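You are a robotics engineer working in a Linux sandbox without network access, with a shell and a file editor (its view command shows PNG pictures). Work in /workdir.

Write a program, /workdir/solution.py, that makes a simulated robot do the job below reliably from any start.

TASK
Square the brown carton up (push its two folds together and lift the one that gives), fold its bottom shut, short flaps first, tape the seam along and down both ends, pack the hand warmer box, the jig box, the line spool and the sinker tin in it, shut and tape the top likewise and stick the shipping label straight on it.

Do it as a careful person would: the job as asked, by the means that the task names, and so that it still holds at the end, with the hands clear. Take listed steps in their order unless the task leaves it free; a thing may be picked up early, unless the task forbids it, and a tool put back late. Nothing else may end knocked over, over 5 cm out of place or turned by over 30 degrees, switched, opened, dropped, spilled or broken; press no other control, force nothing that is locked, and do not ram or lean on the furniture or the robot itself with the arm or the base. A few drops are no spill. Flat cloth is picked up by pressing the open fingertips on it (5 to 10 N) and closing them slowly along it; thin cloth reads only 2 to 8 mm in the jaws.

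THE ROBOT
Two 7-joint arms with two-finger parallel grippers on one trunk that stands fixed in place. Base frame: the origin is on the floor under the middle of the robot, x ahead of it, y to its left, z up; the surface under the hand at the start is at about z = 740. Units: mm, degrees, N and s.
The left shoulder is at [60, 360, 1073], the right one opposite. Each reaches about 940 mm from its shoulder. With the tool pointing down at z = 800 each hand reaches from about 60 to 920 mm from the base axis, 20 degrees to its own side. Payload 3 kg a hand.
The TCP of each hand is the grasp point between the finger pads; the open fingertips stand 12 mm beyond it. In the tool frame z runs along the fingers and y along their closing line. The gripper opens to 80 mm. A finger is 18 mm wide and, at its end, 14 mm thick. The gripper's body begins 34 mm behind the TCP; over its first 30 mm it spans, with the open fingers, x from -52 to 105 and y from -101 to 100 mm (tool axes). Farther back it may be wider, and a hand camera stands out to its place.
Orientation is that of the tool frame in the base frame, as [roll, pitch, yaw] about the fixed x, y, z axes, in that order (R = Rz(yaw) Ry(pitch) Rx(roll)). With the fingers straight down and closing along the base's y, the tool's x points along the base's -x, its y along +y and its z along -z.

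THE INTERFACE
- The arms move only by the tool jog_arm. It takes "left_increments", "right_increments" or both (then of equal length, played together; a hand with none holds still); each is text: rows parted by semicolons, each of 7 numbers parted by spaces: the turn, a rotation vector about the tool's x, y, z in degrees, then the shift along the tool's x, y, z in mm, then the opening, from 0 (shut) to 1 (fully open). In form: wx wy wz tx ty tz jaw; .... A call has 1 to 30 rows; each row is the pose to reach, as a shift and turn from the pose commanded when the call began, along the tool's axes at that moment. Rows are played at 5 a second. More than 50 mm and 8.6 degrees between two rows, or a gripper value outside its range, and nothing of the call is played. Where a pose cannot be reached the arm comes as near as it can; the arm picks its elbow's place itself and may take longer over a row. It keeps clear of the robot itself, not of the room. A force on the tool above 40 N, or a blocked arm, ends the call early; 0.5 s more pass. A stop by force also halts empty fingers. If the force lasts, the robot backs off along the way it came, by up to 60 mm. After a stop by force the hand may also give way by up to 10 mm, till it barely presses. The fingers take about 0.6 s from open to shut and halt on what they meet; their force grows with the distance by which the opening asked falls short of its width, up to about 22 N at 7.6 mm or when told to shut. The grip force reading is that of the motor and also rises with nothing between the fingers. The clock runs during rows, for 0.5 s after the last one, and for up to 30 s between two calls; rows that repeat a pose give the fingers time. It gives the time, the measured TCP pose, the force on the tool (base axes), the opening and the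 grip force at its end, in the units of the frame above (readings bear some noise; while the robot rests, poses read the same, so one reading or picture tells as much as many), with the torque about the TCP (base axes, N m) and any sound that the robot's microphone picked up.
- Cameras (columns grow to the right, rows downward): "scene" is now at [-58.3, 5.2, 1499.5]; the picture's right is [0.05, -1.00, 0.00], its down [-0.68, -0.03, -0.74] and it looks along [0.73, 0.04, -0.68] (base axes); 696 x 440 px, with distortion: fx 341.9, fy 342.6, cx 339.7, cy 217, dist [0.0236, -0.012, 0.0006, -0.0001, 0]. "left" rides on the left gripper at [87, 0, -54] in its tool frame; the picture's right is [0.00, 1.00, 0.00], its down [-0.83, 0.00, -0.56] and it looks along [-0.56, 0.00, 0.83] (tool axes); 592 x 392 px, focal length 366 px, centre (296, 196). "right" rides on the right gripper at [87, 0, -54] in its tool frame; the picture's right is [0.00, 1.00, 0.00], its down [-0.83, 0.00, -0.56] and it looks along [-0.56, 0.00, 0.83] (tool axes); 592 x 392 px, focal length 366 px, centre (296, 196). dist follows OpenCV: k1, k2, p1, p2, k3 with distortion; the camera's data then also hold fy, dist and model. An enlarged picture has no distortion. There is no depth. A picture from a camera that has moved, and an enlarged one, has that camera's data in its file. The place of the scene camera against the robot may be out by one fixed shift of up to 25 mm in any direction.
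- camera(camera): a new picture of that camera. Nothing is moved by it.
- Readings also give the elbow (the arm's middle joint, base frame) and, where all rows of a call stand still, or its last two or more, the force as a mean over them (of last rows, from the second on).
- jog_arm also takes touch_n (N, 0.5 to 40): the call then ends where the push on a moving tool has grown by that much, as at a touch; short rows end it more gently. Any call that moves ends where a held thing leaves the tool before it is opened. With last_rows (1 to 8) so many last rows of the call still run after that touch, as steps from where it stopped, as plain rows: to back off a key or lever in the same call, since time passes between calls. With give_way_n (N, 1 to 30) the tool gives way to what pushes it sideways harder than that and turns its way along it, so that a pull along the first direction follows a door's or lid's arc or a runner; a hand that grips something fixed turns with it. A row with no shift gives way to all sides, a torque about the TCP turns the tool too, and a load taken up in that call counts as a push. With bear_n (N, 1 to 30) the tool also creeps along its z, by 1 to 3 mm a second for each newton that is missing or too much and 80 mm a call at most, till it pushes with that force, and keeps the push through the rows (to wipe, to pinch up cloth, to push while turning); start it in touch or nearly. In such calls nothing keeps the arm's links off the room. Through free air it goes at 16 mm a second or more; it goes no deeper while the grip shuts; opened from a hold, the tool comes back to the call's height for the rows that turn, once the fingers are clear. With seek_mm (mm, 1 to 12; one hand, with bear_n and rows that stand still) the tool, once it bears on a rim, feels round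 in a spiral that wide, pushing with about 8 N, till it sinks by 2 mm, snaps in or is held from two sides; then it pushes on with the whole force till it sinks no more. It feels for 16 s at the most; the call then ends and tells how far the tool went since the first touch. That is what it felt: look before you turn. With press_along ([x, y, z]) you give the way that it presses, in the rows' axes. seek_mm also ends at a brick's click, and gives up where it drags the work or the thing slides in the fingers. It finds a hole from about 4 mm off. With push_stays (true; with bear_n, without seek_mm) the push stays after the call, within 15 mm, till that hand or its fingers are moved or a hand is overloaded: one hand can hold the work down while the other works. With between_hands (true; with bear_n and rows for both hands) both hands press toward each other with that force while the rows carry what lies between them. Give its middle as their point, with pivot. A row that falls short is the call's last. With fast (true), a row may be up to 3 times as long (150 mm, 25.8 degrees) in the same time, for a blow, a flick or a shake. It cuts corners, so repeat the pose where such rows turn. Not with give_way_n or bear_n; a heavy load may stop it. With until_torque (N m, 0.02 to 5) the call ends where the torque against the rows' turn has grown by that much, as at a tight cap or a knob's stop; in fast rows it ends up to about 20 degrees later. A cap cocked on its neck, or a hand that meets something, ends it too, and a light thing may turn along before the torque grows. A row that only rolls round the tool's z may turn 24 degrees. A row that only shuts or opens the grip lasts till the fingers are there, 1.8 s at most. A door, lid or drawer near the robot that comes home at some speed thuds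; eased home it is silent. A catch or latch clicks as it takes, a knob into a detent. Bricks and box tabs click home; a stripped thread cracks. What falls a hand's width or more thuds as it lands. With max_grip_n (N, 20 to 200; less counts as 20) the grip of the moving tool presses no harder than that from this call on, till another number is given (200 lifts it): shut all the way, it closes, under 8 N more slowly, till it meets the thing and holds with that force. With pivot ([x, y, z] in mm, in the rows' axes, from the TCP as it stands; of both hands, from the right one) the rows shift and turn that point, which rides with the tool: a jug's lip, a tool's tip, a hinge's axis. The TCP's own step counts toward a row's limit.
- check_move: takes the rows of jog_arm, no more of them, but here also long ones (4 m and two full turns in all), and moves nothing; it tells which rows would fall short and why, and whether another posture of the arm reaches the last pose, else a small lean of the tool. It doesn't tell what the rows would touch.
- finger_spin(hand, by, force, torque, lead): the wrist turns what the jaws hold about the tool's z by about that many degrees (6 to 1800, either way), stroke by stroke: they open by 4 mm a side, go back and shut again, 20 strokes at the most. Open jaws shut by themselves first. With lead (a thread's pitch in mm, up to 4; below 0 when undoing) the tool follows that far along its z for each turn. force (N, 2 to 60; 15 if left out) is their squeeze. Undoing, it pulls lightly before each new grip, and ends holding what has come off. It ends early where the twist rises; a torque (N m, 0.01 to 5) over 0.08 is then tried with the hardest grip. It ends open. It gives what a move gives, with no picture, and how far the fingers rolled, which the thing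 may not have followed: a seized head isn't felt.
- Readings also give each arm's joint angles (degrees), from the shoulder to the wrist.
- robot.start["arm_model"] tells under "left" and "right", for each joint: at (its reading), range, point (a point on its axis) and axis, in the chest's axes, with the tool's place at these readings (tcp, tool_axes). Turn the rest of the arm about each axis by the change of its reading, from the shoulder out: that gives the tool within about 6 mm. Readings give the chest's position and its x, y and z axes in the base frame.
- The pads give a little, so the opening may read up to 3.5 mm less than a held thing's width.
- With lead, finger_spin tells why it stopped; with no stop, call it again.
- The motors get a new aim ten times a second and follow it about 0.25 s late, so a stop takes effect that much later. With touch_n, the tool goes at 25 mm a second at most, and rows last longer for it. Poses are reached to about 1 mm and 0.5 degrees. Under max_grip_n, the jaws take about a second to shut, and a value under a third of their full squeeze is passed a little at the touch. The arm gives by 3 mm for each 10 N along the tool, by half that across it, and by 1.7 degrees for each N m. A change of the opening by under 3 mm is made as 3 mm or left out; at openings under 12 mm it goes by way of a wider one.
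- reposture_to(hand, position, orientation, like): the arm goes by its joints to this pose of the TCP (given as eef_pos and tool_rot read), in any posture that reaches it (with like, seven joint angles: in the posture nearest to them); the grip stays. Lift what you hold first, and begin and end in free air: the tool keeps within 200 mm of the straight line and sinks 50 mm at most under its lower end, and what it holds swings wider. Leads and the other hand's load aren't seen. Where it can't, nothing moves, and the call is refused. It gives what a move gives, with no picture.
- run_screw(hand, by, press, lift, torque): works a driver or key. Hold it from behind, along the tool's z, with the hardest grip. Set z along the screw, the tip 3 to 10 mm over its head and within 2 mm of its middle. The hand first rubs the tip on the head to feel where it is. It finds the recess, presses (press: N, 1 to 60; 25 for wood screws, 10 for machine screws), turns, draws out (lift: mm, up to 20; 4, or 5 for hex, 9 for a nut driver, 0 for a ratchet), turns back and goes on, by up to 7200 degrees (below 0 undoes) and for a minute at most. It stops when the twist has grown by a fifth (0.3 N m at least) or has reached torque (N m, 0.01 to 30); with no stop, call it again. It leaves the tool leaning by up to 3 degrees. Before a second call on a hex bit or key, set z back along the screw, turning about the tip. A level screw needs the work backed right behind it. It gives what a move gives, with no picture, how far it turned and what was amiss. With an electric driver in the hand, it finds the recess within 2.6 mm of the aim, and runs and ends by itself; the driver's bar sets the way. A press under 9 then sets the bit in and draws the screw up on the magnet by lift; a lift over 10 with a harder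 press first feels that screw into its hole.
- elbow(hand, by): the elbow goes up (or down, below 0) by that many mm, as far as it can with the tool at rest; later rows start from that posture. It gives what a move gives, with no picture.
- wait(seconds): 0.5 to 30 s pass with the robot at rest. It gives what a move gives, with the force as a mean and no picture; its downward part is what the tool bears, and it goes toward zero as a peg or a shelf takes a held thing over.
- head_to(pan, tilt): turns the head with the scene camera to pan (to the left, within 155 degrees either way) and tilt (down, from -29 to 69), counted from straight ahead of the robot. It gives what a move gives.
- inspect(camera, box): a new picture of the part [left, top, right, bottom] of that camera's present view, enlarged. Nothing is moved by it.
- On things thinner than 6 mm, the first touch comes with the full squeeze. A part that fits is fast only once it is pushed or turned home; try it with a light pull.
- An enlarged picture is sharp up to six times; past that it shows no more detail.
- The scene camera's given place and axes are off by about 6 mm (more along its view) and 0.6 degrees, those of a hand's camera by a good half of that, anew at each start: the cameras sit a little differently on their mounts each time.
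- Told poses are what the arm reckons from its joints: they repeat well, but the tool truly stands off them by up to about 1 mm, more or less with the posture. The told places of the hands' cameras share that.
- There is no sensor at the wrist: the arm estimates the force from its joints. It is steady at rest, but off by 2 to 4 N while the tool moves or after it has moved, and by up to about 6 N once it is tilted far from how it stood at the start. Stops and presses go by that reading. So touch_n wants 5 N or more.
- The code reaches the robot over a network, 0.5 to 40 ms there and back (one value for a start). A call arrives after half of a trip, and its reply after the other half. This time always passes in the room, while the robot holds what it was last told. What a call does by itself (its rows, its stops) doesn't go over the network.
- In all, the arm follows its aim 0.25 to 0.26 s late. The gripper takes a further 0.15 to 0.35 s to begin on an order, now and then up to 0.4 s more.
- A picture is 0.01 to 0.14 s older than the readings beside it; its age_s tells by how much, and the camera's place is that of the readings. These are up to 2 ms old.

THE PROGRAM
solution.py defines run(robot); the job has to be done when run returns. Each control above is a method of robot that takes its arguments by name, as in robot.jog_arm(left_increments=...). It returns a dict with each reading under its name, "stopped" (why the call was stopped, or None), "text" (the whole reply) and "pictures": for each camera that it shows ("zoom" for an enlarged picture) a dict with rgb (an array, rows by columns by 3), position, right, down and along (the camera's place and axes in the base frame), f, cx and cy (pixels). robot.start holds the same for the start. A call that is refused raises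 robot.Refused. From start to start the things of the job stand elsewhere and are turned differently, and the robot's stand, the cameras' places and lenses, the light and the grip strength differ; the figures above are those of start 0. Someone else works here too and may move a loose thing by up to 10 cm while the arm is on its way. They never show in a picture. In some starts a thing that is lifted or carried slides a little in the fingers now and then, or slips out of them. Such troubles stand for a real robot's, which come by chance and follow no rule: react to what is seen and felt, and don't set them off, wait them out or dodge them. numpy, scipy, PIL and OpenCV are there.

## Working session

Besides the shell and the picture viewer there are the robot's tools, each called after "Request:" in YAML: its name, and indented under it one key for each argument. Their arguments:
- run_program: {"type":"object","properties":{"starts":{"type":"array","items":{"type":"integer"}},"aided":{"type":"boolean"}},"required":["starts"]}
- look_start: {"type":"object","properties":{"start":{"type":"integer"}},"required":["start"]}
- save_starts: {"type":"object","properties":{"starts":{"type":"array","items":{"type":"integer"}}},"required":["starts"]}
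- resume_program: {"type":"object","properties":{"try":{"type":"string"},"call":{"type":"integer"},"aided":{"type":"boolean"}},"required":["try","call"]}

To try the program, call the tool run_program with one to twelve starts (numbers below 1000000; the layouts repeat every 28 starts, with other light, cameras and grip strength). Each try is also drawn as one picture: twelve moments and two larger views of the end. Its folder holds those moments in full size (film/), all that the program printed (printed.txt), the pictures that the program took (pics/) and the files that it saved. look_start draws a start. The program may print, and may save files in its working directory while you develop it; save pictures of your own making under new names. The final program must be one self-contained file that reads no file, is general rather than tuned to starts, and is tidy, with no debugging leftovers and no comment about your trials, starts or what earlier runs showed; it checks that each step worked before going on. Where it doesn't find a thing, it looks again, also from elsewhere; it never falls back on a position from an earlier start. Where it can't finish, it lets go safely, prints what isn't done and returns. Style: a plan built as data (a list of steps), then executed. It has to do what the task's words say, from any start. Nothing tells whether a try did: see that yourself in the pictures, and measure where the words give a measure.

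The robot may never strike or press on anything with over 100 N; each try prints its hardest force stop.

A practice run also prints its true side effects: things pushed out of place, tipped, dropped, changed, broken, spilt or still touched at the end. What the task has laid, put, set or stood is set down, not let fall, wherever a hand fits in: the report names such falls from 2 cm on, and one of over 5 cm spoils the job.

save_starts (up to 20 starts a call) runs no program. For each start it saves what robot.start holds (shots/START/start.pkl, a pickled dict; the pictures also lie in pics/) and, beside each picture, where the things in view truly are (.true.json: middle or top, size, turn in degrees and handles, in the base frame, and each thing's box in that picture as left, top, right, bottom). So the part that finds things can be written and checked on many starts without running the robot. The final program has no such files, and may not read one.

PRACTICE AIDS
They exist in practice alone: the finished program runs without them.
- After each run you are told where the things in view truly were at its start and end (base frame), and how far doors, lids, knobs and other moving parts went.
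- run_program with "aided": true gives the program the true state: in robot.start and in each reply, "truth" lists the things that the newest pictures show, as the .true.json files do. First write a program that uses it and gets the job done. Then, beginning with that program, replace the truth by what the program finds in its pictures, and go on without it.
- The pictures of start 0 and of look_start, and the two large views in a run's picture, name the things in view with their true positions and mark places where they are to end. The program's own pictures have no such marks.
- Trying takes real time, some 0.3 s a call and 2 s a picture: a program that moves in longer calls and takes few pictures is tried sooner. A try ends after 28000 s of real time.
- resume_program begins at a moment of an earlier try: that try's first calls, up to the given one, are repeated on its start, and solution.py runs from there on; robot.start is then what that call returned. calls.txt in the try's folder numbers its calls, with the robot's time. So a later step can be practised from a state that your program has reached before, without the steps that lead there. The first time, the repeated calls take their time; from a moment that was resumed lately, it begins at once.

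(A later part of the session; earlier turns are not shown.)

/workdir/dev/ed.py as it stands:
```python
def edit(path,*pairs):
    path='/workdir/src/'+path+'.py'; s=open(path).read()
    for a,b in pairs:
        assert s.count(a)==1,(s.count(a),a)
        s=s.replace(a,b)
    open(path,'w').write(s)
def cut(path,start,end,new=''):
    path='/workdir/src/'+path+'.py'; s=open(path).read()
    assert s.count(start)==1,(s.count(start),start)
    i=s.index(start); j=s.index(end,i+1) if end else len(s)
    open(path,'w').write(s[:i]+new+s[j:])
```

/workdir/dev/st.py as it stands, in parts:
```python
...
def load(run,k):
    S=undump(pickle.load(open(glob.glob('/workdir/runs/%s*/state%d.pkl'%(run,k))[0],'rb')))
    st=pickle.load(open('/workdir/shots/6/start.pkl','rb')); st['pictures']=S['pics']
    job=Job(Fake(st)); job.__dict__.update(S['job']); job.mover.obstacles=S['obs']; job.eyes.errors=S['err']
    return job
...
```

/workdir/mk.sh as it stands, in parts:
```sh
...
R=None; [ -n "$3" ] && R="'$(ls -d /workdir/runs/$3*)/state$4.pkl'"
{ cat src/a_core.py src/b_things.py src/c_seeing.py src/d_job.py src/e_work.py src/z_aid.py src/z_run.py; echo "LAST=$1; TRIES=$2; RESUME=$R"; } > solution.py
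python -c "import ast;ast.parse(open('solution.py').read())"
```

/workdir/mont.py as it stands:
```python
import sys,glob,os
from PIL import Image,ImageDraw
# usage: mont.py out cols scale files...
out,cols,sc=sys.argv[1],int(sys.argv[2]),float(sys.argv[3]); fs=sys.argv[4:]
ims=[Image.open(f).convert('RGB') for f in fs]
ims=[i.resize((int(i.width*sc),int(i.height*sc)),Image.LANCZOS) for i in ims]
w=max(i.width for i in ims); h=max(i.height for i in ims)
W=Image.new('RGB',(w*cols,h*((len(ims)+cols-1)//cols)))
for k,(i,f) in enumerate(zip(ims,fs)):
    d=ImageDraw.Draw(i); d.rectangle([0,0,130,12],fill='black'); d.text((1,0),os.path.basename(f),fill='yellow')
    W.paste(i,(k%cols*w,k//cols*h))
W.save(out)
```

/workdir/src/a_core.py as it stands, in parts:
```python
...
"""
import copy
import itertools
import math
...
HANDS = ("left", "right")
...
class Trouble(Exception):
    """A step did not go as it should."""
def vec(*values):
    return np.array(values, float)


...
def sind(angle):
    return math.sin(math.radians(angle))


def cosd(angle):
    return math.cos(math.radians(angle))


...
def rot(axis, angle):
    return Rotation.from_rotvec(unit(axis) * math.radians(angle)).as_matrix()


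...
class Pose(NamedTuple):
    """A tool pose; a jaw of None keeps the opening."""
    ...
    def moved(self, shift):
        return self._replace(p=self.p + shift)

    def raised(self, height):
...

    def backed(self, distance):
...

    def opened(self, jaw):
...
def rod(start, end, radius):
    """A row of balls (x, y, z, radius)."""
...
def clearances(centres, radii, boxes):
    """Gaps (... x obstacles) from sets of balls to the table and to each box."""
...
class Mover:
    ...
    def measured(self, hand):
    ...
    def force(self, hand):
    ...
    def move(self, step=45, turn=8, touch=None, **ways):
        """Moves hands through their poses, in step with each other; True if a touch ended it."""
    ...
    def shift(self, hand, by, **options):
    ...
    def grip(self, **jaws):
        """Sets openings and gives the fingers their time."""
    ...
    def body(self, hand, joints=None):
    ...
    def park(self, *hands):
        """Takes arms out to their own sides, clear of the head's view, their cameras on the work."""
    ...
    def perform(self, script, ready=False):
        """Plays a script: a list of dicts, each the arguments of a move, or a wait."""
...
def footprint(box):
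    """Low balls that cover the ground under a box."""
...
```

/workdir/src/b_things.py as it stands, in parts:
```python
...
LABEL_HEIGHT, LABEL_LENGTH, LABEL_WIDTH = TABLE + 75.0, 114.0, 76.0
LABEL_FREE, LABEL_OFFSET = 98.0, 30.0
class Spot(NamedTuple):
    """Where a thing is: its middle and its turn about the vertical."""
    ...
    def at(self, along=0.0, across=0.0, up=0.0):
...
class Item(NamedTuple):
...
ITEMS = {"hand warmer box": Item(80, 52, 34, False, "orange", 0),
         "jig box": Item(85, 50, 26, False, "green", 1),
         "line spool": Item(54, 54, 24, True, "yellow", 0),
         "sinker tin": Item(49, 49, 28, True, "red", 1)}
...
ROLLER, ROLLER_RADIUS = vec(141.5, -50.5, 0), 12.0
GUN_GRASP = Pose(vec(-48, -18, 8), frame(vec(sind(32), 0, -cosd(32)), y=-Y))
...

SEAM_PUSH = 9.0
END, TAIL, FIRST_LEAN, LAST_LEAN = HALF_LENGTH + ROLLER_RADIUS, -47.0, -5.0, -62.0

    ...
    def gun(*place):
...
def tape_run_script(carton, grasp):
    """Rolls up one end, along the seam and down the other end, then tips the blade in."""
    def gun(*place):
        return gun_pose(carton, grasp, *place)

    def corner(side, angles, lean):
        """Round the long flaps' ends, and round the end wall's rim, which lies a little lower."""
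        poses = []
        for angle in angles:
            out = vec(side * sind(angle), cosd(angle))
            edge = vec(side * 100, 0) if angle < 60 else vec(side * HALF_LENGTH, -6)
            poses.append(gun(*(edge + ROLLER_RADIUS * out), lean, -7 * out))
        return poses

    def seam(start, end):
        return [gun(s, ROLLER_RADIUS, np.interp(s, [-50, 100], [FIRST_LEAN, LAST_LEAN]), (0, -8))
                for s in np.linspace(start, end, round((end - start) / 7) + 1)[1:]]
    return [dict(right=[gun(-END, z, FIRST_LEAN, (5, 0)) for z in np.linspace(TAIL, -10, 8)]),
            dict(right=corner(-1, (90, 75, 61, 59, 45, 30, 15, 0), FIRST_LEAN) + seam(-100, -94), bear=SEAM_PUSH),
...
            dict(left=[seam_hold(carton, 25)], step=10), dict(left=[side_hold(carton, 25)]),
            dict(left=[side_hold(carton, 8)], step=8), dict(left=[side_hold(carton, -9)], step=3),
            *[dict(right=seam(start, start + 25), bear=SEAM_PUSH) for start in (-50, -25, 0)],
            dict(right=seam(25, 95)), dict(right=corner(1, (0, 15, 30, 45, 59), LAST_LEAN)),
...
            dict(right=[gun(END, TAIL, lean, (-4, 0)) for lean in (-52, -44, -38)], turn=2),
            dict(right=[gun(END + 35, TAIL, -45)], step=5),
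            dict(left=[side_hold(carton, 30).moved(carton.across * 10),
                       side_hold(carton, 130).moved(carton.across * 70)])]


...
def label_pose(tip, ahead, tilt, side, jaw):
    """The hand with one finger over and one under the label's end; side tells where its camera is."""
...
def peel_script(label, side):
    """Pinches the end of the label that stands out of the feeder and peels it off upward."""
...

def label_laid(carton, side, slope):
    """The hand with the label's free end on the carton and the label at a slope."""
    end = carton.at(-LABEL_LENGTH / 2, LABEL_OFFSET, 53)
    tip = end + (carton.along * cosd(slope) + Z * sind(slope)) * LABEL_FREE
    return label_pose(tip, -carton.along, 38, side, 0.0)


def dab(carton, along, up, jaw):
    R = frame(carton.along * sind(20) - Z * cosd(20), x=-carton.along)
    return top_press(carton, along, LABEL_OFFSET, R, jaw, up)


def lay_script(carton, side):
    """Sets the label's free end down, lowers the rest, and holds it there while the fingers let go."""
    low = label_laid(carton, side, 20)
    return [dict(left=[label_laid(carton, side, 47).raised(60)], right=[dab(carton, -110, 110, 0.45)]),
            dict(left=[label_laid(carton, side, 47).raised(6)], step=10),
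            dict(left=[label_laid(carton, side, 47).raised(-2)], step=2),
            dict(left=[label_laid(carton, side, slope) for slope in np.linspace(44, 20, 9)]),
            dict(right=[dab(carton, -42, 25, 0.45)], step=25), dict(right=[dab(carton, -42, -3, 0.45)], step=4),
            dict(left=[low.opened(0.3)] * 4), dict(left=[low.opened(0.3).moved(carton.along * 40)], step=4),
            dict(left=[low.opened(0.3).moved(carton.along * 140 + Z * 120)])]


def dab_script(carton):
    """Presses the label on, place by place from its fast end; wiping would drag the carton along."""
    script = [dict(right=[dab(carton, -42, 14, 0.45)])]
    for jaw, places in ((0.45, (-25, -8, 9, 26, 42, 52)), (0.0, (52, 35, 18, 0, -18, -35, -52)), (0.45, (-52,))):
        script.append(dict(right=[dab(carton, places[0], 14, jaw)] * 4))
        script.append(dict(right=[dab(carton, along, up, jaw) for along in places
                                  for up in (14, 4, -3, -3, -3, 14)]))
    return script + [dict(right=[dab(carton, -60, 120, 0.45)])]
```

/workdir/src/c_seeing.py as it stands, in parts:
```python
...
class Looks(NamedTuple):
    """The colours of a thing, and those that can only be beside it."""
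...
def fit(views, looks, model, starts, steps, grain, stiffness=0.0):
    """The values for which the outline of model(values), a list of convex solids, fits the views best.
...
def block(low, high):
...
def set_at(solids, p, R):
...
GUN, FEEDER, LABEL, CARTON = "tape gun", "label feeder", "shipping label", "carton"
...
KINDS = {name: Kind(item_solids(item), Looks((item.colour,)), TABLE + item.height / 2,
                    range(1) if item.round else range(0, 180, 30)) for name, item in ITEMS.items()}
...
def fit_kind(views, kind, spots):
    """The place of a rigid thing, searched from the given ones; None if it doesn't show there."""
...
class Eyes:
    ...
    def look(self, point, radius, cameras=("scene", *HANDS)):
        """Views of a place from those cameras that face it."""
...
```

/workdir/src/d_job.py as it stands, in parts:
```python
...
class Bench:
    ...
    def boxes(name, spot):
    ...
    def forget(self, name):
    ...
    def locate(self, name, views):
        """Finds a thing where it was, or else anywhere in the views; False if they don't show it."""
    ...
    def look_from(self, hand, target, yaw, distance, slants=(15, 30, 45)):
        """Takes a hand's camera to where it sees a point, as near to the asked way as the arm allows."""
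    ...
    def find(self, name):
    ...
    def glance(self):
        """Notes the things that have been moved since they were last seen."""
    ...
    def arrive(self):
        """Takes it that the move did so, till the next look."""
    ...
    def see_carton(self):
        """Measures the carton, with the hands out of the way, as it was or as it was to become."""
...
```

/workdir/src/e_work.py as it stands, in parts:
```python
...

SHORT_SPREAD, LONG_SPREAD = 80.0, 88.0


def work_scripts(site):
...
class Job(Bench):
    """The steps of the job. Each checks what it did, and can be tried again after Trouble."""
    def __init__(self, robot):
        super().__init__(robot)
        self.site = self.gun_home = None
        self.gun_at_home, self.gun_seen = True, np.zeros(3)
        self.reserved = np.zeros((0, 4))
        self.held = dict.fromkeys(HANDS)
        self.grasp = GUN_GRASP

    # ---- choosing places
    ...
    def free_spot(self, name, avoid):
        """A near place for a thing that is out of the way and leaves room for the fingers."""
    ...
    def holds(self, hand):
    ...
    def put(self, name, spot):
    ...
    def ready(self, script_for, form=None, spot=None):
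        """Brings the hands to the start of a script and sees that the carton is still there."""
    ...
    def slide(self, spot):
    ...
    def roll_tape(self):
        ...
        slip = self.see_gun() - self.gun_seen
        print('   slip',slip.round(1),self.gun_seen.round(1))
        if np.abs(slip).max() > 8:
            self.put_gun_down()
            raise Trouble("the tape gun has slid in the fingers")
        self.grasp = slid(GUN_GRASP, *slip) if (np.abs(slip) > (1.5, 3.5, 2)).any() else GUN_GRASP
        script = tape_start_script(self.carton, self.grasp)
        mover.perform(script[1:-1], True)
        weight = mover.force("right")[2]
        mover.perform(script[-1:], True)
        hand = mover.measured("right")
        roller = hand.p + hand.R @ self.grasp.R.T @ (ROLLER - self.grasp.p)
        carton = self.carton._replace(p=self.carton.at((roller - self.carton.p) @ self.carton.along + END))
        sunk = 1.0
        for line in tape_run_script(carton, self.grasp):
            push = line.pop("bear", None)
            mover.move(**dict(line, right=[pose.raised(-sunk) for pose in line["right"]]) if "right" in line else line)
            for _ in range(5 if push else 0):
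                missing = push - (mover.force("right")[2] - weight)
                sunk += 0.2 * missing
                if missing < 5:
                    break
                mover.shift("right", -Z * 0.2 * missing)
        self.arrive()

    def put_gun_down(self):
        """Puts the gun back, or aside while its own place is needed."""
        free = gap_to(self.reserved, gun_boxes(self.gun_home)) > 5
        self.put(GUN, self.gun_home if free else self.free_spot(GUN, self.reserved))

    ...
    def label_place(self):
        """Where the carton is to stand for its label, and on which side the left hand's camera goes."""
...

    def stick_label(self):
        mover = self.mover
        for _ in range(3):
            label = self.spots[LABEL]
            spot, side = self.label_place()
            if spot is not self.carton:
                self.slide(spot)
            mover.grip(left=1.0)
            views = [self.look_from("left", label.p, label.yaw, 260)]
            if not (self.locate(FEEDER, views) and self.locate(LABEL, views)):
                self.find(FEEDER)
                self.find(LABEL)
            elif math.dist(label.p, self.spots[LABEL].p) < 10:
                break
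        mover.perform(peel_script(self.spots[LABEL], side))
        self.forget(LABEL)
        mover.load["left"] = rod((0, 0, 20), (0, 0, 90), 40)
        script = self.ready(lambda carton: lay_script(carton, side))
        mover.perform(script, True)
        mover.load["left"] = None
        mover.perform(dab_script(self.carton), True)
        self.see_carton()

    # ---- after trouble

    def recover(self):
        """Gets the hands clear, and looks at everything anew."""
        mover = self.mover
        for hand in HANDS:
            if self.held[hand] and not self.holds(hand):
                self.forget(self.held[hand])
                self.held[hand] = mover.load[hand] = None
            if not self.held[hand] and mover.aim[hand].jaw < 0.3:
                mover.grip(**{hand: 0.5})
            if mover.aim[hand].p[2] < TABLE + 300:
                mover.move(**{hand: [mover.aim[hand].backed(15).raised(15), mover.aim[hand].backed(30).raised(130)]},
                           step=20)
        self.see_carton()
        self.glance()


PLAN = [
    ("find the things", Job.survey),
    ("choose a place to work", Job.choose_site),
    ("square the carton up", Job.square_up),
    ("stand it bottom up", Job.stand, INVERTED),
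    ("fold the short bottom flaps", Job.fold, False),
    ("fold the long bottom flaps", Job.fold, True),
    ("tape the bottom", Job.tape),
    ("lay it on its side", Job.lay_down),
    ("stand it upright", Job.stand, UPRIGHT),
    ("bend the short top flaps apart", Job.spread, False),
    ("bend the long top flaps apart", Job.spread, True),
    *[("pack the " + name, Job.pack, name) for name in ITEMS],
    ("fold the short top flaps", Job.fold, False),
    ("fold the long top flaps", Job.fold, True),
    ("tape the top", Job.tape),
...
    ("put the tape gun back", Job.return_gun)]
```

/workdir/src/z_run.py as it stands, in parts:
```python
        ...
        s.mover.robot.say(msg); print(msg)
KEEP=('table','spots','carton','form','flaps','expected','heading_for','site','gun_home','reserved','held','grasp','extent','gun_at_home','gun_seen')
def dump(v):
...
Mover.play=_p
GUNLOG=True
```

Request:
resume_program:
  try: "055_start6"
  call: 439
  aided: true

```text
start 6: the program ran to its end; ended at 1113 s after 213 calls; force stops 0; side effects: jig box was let fall 3 cm into its place; picture: runs/058_start6/film.png
truly, at the start (base frame, mm): hand warmer box middle [706.0, 147.0, 757.0], turned -56.0 degrees; brown carton inside top [655.0, -125.0, 818.0], turned -90.0 degrees; jig box middle [605.0, 282.0, 753.0], turned 141.0 degrees; line spool middle [577.0, 178.0, 752.0], turned -171.0 degrees; sinker tin middle [710.0, 272.0, 754.0], turned -8.0 degrees; shipping label middle [851.0, 89.0, 815.0], turned -100.0 degrees; brown carton back bottom flap middle [611.0, -275.0, 751.0], turned to 0.0 degrees (shut 90.0, open 0.0); brown carton front bottom flap middle [611.0, -125.0, 742.0], turned to 0.0 degrees (shut 90.0, open 0.0);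 brown carton left bottom flap middle [615.0, -100.0, 748.0], turned to 0.0 degrees (shut 90.0, open 0.0); brown carton back wall middle [700.0, -275.0, 751.0], turned to 178.0 degrees (shut 90.0, open 0.0); brown carton left wall middle [700.0, -100.0, 748.0], turned to 2.0 degrees (shut 90.0, open 0.0); brown carton back top flap middle [789.0, -275.0, 751.0], turned to 0.0 degrees (shut 90.0, open 0.0); brown carton left top flap middle [785.0, -100.0, 748.0], turned to 0.0 degrees (shut 90.0, open 0.0); brown carton front top flap middle [789.0, -125.0, 742.0], turned to 0.0 degrees (shut 90.0, open 0.0); blue tape gun middle [749.0, -461.0, 769.0], turned 6.0 degrees
truly, at the end (base frame, mm): brown carton middle [699.0, -18.0, 792.0], turned -57.0 degrees; shipping label middle [665.0, -54.0, 845.0], turned -147.0 degrees
truly, parts that move: brown carton back bottom flap turns from 90 (shut) to 0 (open) degrees: 0 at the start, 0 to 0 on the way, 0 at the end; brown carton front bottom flap turns from 90 (shut) to 0 (open) degrees: 0 at the start, 0 to 0 on the way, 0 at the end; brown carton left bottom flap turns from 90 (shut) to 0 (open) degrees: 0 at the start, 0 to 0 on the way, 0 at the end; brown carton back wall turns from 90 (shut) to 0 (open) degrees: 178 at the start, 90.2 to 178 on the way, 90.2 at the end; brown carton left wall turns from 90 (shut) to 0 (open) degrees: 2 at the start, 2 to 89.8 on the way, 89.8 at the end; brown carton back top flap turns from 90 (shut) to 0 (open) degrees: 0 at the start, 0 to 90.3 on the way, 90 at the end; brown carton left top flap turns from 90 (shut) to 0 (open) degrees: 0 at the start, 0 to 90 on the way, 90 at the end; brown carton front top flap turns from 90 (shut) to 0 (open) degrees: 0 at the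 start, 0 to 90.3 on the way, 90.3 at the end
8.2] F [-0.3  3.6  4.1] g 22.0 rip
   ro [ 0.1 -0.4 10.9] aim [ 2.3 -0.4  7.5] F [-0.4  4.4  4.4] g 22.0 rip
   ro [24.8 -0.4 10.7] aim [28.4 -0.3  6.4] F [0.2 3.9 5.2] g 22.0 rip
   ro [95.8 -1.2 10.2] aim [99.5 -0.2  2.6] F [2.  4.5 4.5] g 22.0 rip, rip
   ro [109.   -1.5   4.1] aim [108.6  -0.3   3.7] F [ 2.8  4.2 -4.5] g 22.0
   ro [115.1  -0.4 -11.4] aim [110.6  -0.3  -8.1] F [ 4.9  4.2 -3.7] g 22.0
   ro [114.5  -1.2 -51.6] aim [110.6  -0.3 -48.1] F [ 5.8  3.4 -4.6] g 22.0 snap, rip
   ro [116.7  -0.7 -48.6] aim [ 1.114e+02 -1.000e-01 -4.760e+01] F [ 5.1  4.2 -5.5] g 22.0 snap
   ro [ 1.495e+02  1.000e-01 -4.910e+01] aim [150.7   0.  -49.4] F [ 1.8  3.7 -4.8] g 22.0
  C 633 -61 123 90 90 90 90 90 err [-0.2 -1.4] 0.1 
30 29 28 29 29 28 28 28 29 29 1 24   TROUBLE #528 tape the top there is no tape on the left end
  C 633 -61 123 90 90 90 90 90 err [-0.4 -1.4] 0.1 
  C 633 -61 123 90 90 90 90 90 err [-0.3 -1.3] 0.1 
30 29 29 29 29 28 28 28 28 29 1 24    slip [ 1.   0.5 -2.3] [-0.4 -0.5 -0.1]
   ro [-133.6   -0.5  -46.6] aim [-133.5   -0.   -47. ] F [ 0.9  3.6 -4.4] g 22.0
   ro [-114.9    0.   -46.6] aim [-107.7   -0.   -46.5] F [-2.6  3.7 -5.3] g 22.0 rip
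   ro [-115.    -0.6  -10.6] aim [-108.4   -0.   -10.5] F [-1.7  3.5 -5.5] g 22.0
   ro [-97.9  -0.7  12.4] aim [-94.1  -0.4   9.2] F [-1.3  3.7  2.6] g 22.0 rip
   ro [-74.5  -0.1  12.6] aim [-75.1  -0.4   8.8] F [0.2 3.8 4.8] g 22.0 rip
   ro [-49.7  -0.3  12.6] aim [-50.1  -0.4   8.8] F [0.6 2.8 4.9] g 22.0 rip
   ro [-23.6   0.6  12.7] aim [-23.7  -0.4   8.9] F [0.8 3.7 2.8] g 22.0 rip
   ro [ 1.2  0.2 12.4] aim [ 2.7 -0.4  8. ] F [1.  3.6 2.5] g 22.0 rip
   ro [25.7  0.6 12.2] aim [28.8 -0.4  6.7] F [-0.1  2.9  4.4] g 22.0 rip
   ro [97.  -0.2 10.9] aim [99.9 -0.2  3. ] F [0.8 3.9 4.3] g 22.0 rip, rip
   ro [109.8  -0.5   5.2] aim [109.   -0.3   4. ] F [ 3.6  3.9 -1.4] g 22.0
   ro [115.6  -0.3 -11.8] aim [111.1  -0.3  -7.9] F [ 5.1  3.8 -5.1] g 22.0 rip
   ro [115.5  -0.9 -51.3] aim [111.1  -0.3 -47.9] F [ 6.   5.  -3.5] g 22.0 rip
   ro [117.1   0.  -48.1] aim [ 1.118e+02 -1.000e-01 -4.730e+01] F [ 5.8  2.7 -3.3] g 22.0 snap, rip, snap
   ro [ 1.516e+02 -1.000e-01 -4.940e+01] aim [151.1   0.  -49.1] F [ 2.1  3.4 -5.2] g 22.0
  C 634 -62 123 90 91 90 91 90 err [-0.4 -0.8] 0.3 
30 28 29 29 28 29 28 29 28 28 26 24 17 tape the top @439 192s rip rip, rip snap snap, rip snap, rip, snap
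  C 634 -61 123 90 91 90 91 90 err [-0.3 -1.6] 0.1 
18 stick the label on @605 51s
19 put the tape gun back @651 1s
```

```bash
cd /workdir/runs/058_start6; sed -n '/STEP 18/,$p' log.txt | grep "jog\|SEEN" | cut -c1-150 | sed 's/q[-0-9,]* //g' | head -20;  python /workdir/mont.py /workdir/pics/m.png 3 0.8 $(ls pics/*.png | tail -8 | head -7)
```

```text
606 t1031 jog l4 | L 466,383,1198 F-1,0,0 g80 R 774,-278,1001 F1,2,-0 g48 | 
# SEEN label feeder [ 9.1 -1.1  0.5] 1.2
# SEEN shipping label [-2.2  0.4  0. ] 0.6
611 t1038 jog l4 | L 764,107,962 F-0,-1,0 g28 R 774,-278,1001 F1,2,-0 g48 | 
614 t1044 jog l5 | L 785,102,841 F0,-0,-0 g28 R 773,-278,1001 F-0,2,-0 g48 | 
615 t1045 jog l4 | L 799,99,827 F0,-1,0 g28 R 773,-278,1001 F-0,2,-0 g48 | 
616 t1047 jog l8 | L 799,99,854 F2,0,-2 g0 R 773,-278,1001 F0,1,-0 g48 | 
617 t1049 jog l8 | L 808,98,887 F2,0,-1 g0 R 773,-278,1001 F0,2,-0 g48 | 
618 t1052 jog l15 | L 779,103,1027 F0,1,-1 g0 R 773,-278,1001 F0,2,-1 g48 | 
619 t1055 jog l4 r4 | L 779,103,1027 F-0,1,-1 g0 R 774,-277,1001 F0,1,-1 g36 | 
626 t1062 jog l6 | L 648,-29,930 F1,-0,0 g0 R 722,-142,970 F0,2,0 g36 | 
627 t1064 jog l4 | L 649,-29,922 F0,1,0 g0 R 722,-142,969 F0,2,-0 g36 | 
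628 t1066 jog l9 | L 635,-8,885 F0,1,-1 g0 R 722,-142,969 F0,2,0 g36 | 
629 t1068 jog r5 | L 635,-8,886 F0,0,-1 g0 R 685,-84,884 F1,1,0 g36 | 
630 t1070 jog r8 | L 635,-8,886 F1,0,-1 g0 R 685,-83,860 F0,-0,8 g36 | 
631 t1072 jog l4 | L 634,-8,886 F0,1,-1 g24 R 685,-83,860 F0,-0,7 g36 | 
632 t1075 jog l11 | L 613,26,886 F1,-1,-1 g24 R 685,-83,860 F0,0,7 g36 | 
633 t1076 jog l4 | L 557,109,1005 F2,-0,-0 g24 R 685,-83,860 F0,-0,7 g36 | 
634 t1077 jog r1 | L 558,109,1006 F2,-0,0 g24 R 684,-84,873 F-0,2,-0 g36 | 
635 t1078 jog r4 | L 558,109,1006 F2,-0,0 g24 R 675,-70,873 F0,-0,-0 g36 | 
```

View /workdir/pics/m.png

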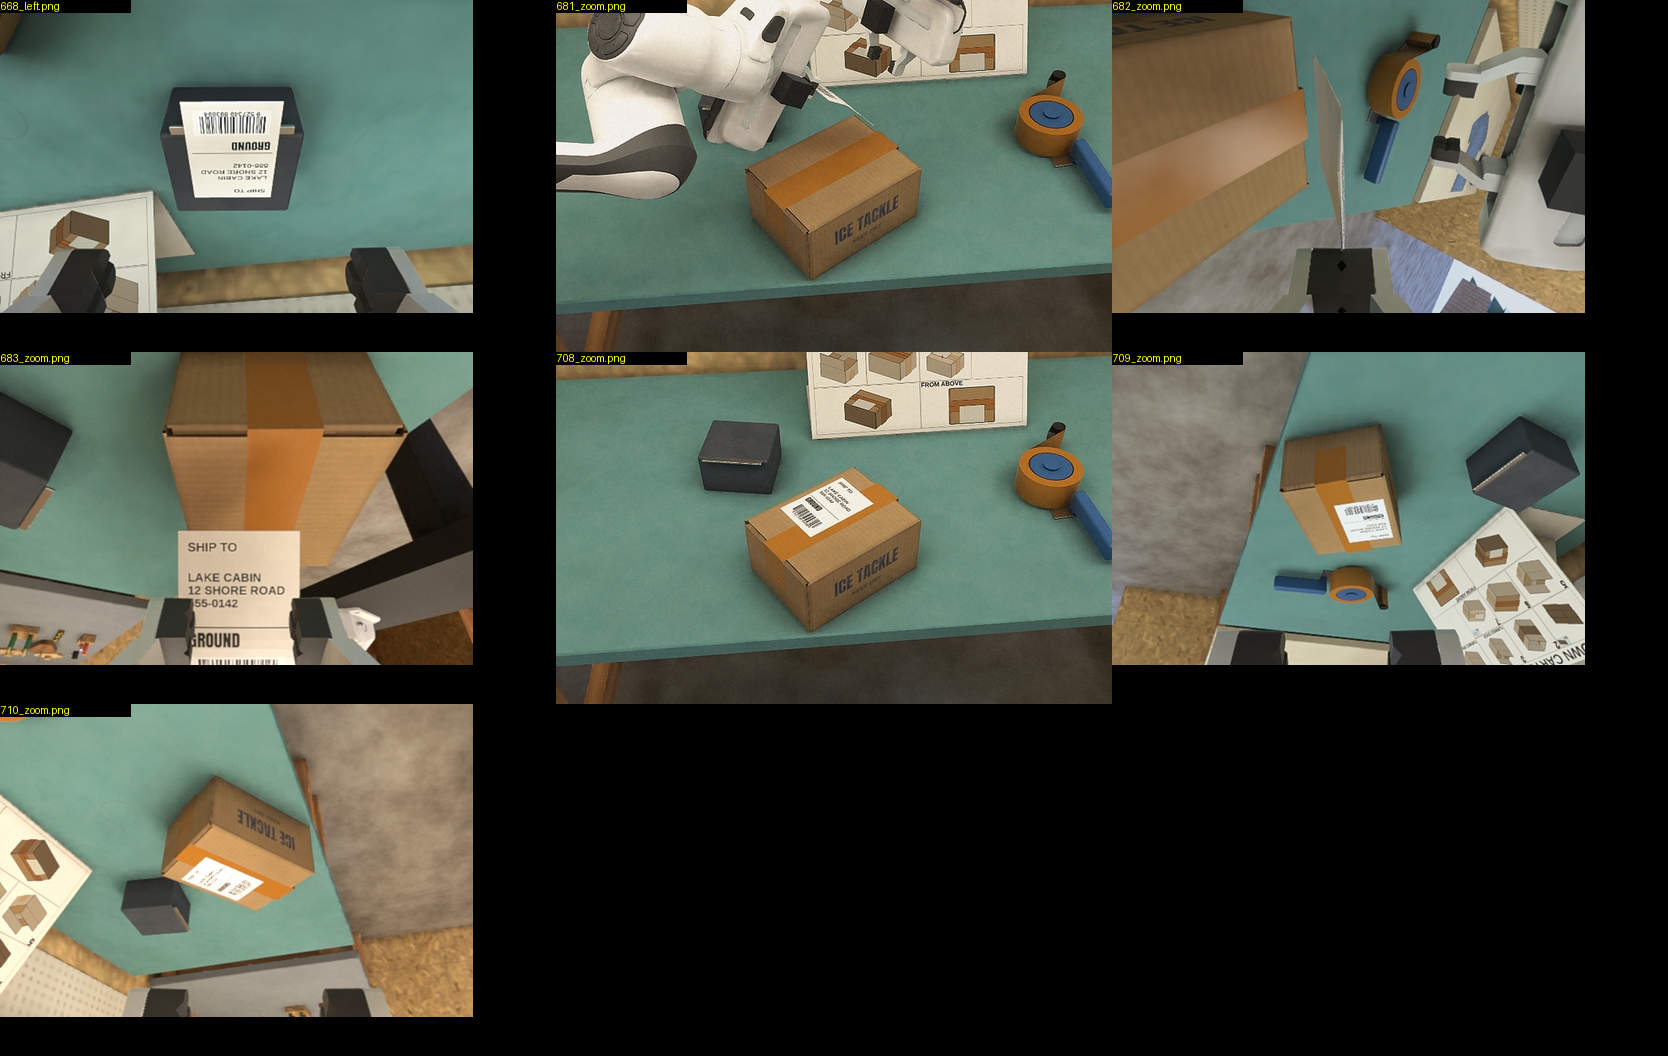

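```bash
cd /workdir; python - <<'E'
exec(open('/workdir/dev/ed.py').read())
edit('b_things',("SEAM_PUSH = 9.0\n",""),
("seam(-100, -94), bear=SEAM_PUSH),","seam(-100, -94), bear=-Z),"),
("dict(right=seam(-94, -75), bear=SEAM_PUSH), dict(right=seam(-75, -50), bear=SEAM_PUSH),","dict(right=seam(-94, -75), bear=-Z), dict(right=seam(-75, -50), bear=-Z),"),
("bear=SEAM_PUSH) for start in (-50, -25, 0)],","bear=-Z) for start in (-50, -25, 0)],"),
('''            dict(right=seam(25, 95)), dict(right=corner(1, (0, 15, 30, 45, 59), LAST_LEAN)),
            dict(right=corner(1, (61, 75, 90), LAST_LEAN) + [gun(END, -10, LAST_LEAN, (-8, 0))]),
            dict(right=[gun(END, z, LAST_LEAN, (-8, 0)) for z in np.linspace(-15, TAIL - 3, 7)]),
''','''            dict(right=seam(25, 95)),
            *[dict(right=corner(1, angles, LAST_LEAN), bear=-carton.along * sind(angles[-1]) - Z * cosd(angles[-1]))
              for angles in ((0, 15, 30, 45), (59, 61, 70), (80, 90))],
            dict(right=[gun(END, z, LAST_LEAN, (-8, 0)) for z in np.linspace(-9, TAIL + 1, 9)]),
'''),
('''"""Rolls up one end, along the seam and down the other end, then tips the blade in."""''','''"""Rolls up one end, along the seam and down the other end, then tips the blade in.

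    After a line with bear, the roller's push in that direction is to be felt and set right."""'''))
cut('b_things',"def label_laid(","def dab(",'''def held_label(along, aside, turn, droop=0.0):
    """The label's middle and axes in the hand's frame; its z goes toward the free end."""
    R = rot(X, droop) @ rot(Y, turn)
    return Pose(vec(aside, 0, 12) + R[:, 2] * (LABEL_FREE - LABEL_LENGTH / 2 + along), R)


def label_laid(carton, side, hold, slope):
    """The hand with the label's free end on the carton and the label at a slope."""
    end = carton.at(-LABEL_LENGTH / 2, LABEL_OFFSET, 53)
    tip = end + (carton.along * cosd(slope) + Z * sind(slope)) * LABEL_FREE
    p, R, _ = label_pose(tip, -carton.along, 38, side, 0.0)
    held = held_label(*hold)
    return Pose(p + R @ (held_label(0, 0, 0).p - held.R.T @ held.p), R @ held.R.T, 0.0)


''')
cut('b_things',"def lay_script(","def dab_script(",'''def lay_script(carton, side, hold=(0, 0, 0)):
    """Sets the label's free end down, lowers the rest, and holds it there while the fingers let go."""
    high, low = (label_laid(carton, side, hold, slope) for slope in (47, 20))
    return [dict(left=[high.raised(60)], right=[dab(carton, -110, 110, 0.45)]),
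            dict(left=[high.raised(6)], step=10), dict(left=[high.raised(-2)], step=2),
            dict(left=[label_laid(carton, side, hold, slope) for slope in np.linspace(44, 20, 9)]),
            dict(right=[dab(carton, -42, 25, 0.45)], step=25), dict(right=[dab(carton, -42, -3, 0.45)], step=4),
            dict(left=[low.opened(0.3)] * 4), dict(left=[low.opened(0.3).moved(carton.along * 40)], step=4),
            dict(left=[low.opened(0.3).moved(carton.along * 140 + Z * 120)])]


''')
cut('e_work',"        weight = mover.force(\"right\")[2]","    def put_gun_down(",'''        weight = mover.force("right")
        mover.perform(script[-1:], True)
        hand = mover.measured("right")
        roller = hand.p + hand.R @ self.grasp.R.T @ (ROLLER - self.grasp.p)
        carton = self.carton._replace(p=self.carton.at((roller - self.carton.p) @ self.carton.along + END))
        nudge = -Z
        for line in tape_run_script(carton, self.grasp):
            inward = line.pop("bear", None)
            if "right" in line:
                line["right"] = [pose.moved(nudge) for pose in line["right"]]
            mover.move(**line)
            for _ in range(0 if inward is None else 5):
                missing = ROLLER_PUSH + (mover.force("right") - weight) @ inward
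                nudge = nudge + inward * 0.2 * missing
                if missing < 4:
                    break
                mover.shift("right", inward * 0.2 * missing)
        self.arrive()

''')
cut('e_work',"    def stick_label(self):","    # ---- after trouble",'''    def see_label(self):
        """How the label has shifted and turned in the fingers, to the other hand's and the head's cameras."""
        hand = self.mover.measured("left")
        sheet = [block((-LABEL_WIDTH / 2, 0, -LABEL_LENGTH / 2), (LABEL_WIDTH / 2, 0, LABEL_LENGTH / 2))]

        def model(values):
            held = held_label(*values)
            return set_at(sheet, hand.p + hand.R @ held.p, hand.R @ held.R)
        views = self.eyes.look(hand.p + hand.R[:, 2] * 60, 130)
        found = fit(views, Looks(("white",), ("table", "card", "amber", "dark")), model,
                    [(0, 0, 0, 0)], (4, 3, 3, 4), 0.7, 1.0)
        print('   label',found)
        if found.seen < 0.25:
            raise Trouble("the label isn't in the fingers")
        return found.values[:3] * (np.abs(found.values[:3]) > (5, 3, 2))

    def take_label(self):
        if self.held["left"] == LABEL:
            return
        for _ in range(3):
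            label = self.spots[LABEL]
            spot, self.label_side = self.label_place()
            if spot is not self.carton:
                self.slide(spot)
            self.mover.grip(left=1.0)
            views = [self.look_from("left", label.p, label.yaw, 260)]
            if not self.locate(LABEL, views):
                self.find(FEEDER)
                self.find(LABEL)
            elif math.dist(label.p, self.spots[LABEL].p) < 10:
                break
        self.mover.perform(peel_script(self.spots[LABEL], self.label_side))
        if self.locate(LABEL, self.eyes.look(label.p, 130, ("scene",))):
            raise Trouble("the label stayed on its feeder")
        self.forget(LABEL)
        self.held["left"], self.mover.load["left"] = LABEL, rod((0, 0, 20), (0, 0, 90), 40)

    def stick_label(self):
        mover = self.mover
        if self.held["left"] == LABEL:
            self.ready(lambda carton: lay_script(carton, self.label_side))
            script = lay_script(self.carton, self.label_side, self.see_label())
            mover.move(**script[0], step=10)
            mover.perform(script[1:], True)
            self.held["left"] = mover.load["left"] = None
            mover.perform(dab_script(self.carton), True)
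        views = self.see_carton()
        meant = Spot(self.carton.at(0, LABEL_OFFSET), self.carton.yaw)
        kind = KINDS[LABEL]._replace(looks=Looks(("white",), ("card", "amber", "table")), z=self.carton.p[2] + 53)
        stuck = fit_kind(views, kind, [meant])
        print('   stuck',stuck and ((stuck.p-meant.p)[:2].round(1),round(stuck.yaw-meant.yaw,1)))
        if not stuck or abs(stuck.yaw - meant.yaw) > 5:
            raise Trouble("the label doesn't lie flat and straight on the carton")

''')
cut('e_work',"    # ---- after trouble","PLAN = [",'''    # ---- after trouble

    def clear_hands(self):
        """Lets go of the carton and lifts the hands off the work, the one with the tape gun first."""
        mover = self.mover
        for hand in HANDS:
            if self.held[hand] and not self.holds(hand):
                self.forget(self.held[hand])
                self.held[hand] = mover.load[hand] = None
        for hand in HANDS[::-1]:
            if not self.held[hand] and mover.aim[hand].jaw < 0.3:
                mover.grip(**{hand: 0.5})
            pose = mover.aim[hand]
            if clearances(*mover.body(hand), mover.boxes()).min() < 30:
                with contextlib.suppress(Trouble, mover.robot.Refused):
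                    mover.move(**{hand: [pose.backed(15).raised(15), pose.backed(30).raised(130)]}, step=20)

    def recover(self):
        self.clear_hands()
        if self.carton and self.site:
            self.see_carton()
            self.glance()

    def give_up(self):
        """Sets down what the hands hold, and takes them out of the way."""
        self.clear_hands()
        for name in self.held.values():
            with contextlib.suppress(Trouble, self.mover.robot.Refused):
                if name == GUN:
                    self.put(GUN, self.gun_home)
                elif name in ITEMS:
                    self.put(name, self.free_spot(name, footprint(self.extent)))
        with contextlib.suppress(Trouble, self.mover.robot.Refused):
            self.mover.park(*HANDS)


''')
edit('e_work',('''    ("stick the label on", Job.stick_label),''','''    ("take the label", Job.take_label),
    ("stick the label on", Job.stick_label),'''),
("SHORT_SPREAD, LONG_SPREAD = 80.0, 88.0\n","SHORT_SPREAD, LONG_SPREAD = 80.0, 88.0\nROLLER_PUSH = 9.0\n"),
("        self.grasp = GUN_GRASP\n","        self.grasp, self.label_side = GUN_GRASP, 1\n"))
edit('a_core',("import copy\n","import contextlib\nimport copy\n"))
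edit('z_run',("'gun_seen')","'gun_seen','label_side')"),("GUNLOG=True","GUNLOG=False"))
E
cat > src/f_run.py <<'E'


def run(robot):
    job = Job(robot)
    for number, (title, action, *arguments) in enumerate(PLAN):
        for attempt in range(ATTEMPTS):
            try:
                if attempt:
                    job.recover()
                action(job, *arguments)
                break
            except (Trouble, robot.Refused) as trouble:
                print("%s: %s" % (title, trouble))
        else:
            job.give_up()
            print("Not done: " + "; ".join(step[0] for step in PLAN[number:]))
            return
    job.mover.park(*HANDS)
    print("The carton is packed, taped and labelled.")
E
python - <<'E'
exec(open('/workdir/dev/ed.py').read())
edit('e_work',("PLAN = [","ATTEMPTS = 5\nPLAN = ["))
E
cat > fin.sh <<'E'
#!/bin/bash
cd /workdir
cat src/a_core.py src/b_things.py src/c_seeing.py src/d_job.py src/e_work.py src/f_run.py | grep -v "^ *print('" > solution.py
python -c "import ast;ast.parse(open('solution.py').read())"
E
chmod +x fin.sh; sed -n '/^def run/,$p' src/z_run.py | sed -n '12,26p'
```

```text
        job.__dict__.update({a:b for a,b in S['job'].items() if b is not None}); job.mover.obstacles=S['obs']; job.mover.load=S['load']; job.mover.aim=S['aim']; job.eyes.errors=S['err']
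        if job.carton: job.block_carton(job.form.z,(*job.carton.p[:2],job.carton.yaw,job.form.corner,*job.flaps))
        job.eyes.frames['scene']=View('scene',S['head'],None); job.eyes.frames['scene'].correct(S['err']['scene']); r.head=S['head']
    for k,(title,action,*args) in enumerate(PLAN):
        if k<first: continue
        pickle.dump(dump(dict(k=k,n=r.n,job={a:getattr(job,a,None) for a in KEEP},obs=job.mover.obstacles,load=job.mover.load,aim=job.mover.aim,err=job.eyes.errors,pics=r.start['pictures'],head=r.head)),open('state%d.pkl'%k,'wb'))
        if k>LAST: break
        r.say('STEP',k,title); t0=time.time(); n0=r.n
        for attempt in range(TRIES):
            try:
                if attempt: job.recover()
                action(job,*args); break
            except (Trouble,robot.Refused) as e: print('  TROUBLE #%d'%r.n,title,e); r.say('TROUBLE',e)
            except Exception: print(traceback.format_exc()[-700:]); return
        else: return
```

```bash
cd /workdir; ls; wc -l src/*; cat mk.sh fin.sh
```

```text
dev
fin.sh
ksearch.py
lay.py
mk.sh
mont.py
pics
runs
shots
solution.py
src
start0
tab.py
util.py
   587 src/a_core.py
   425 src/b_things.py
   339 src/c_seeing.py
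   201 src/d_job.py
   578 src/e_work.py
    19 src/f_run.py
    26 src/x1.py
    33 src/x2.py
    23 src/x3.py
     8 src/x4.py
    28 src/x5.py
    13 src/x6.py
    47 src/z_aid.py
    64 src/z_run.py
  2391 total
#!/bin/bash
# mk.sh LAST TRIES [run step]
cd /workdir
R=None; [ -n "$3" ] && R="'$(ls -d /workdir/runs/$3*)/state$4.pkl'"
{ cat src/a_core.py src/b_things.py src/c_seeing.py src/d_job.py src/e_work.py src/z_aid.py src/z_run.py; echo "LAST=$1; TRIES=$2; RESUME=$R"; } > solution.py
python -c "import ast;ast.parse(open('solution.py').read())"
#!/bin/bash
cd /workdir
cat src/a_core.py src/b_things.py src/c_seeing.py src/d_job.py src/e_work.py src/f_run.py | grep -v "^ *print('" > solution.py
python -c "import ast;ast.parse(open('solution.py').read())"
```

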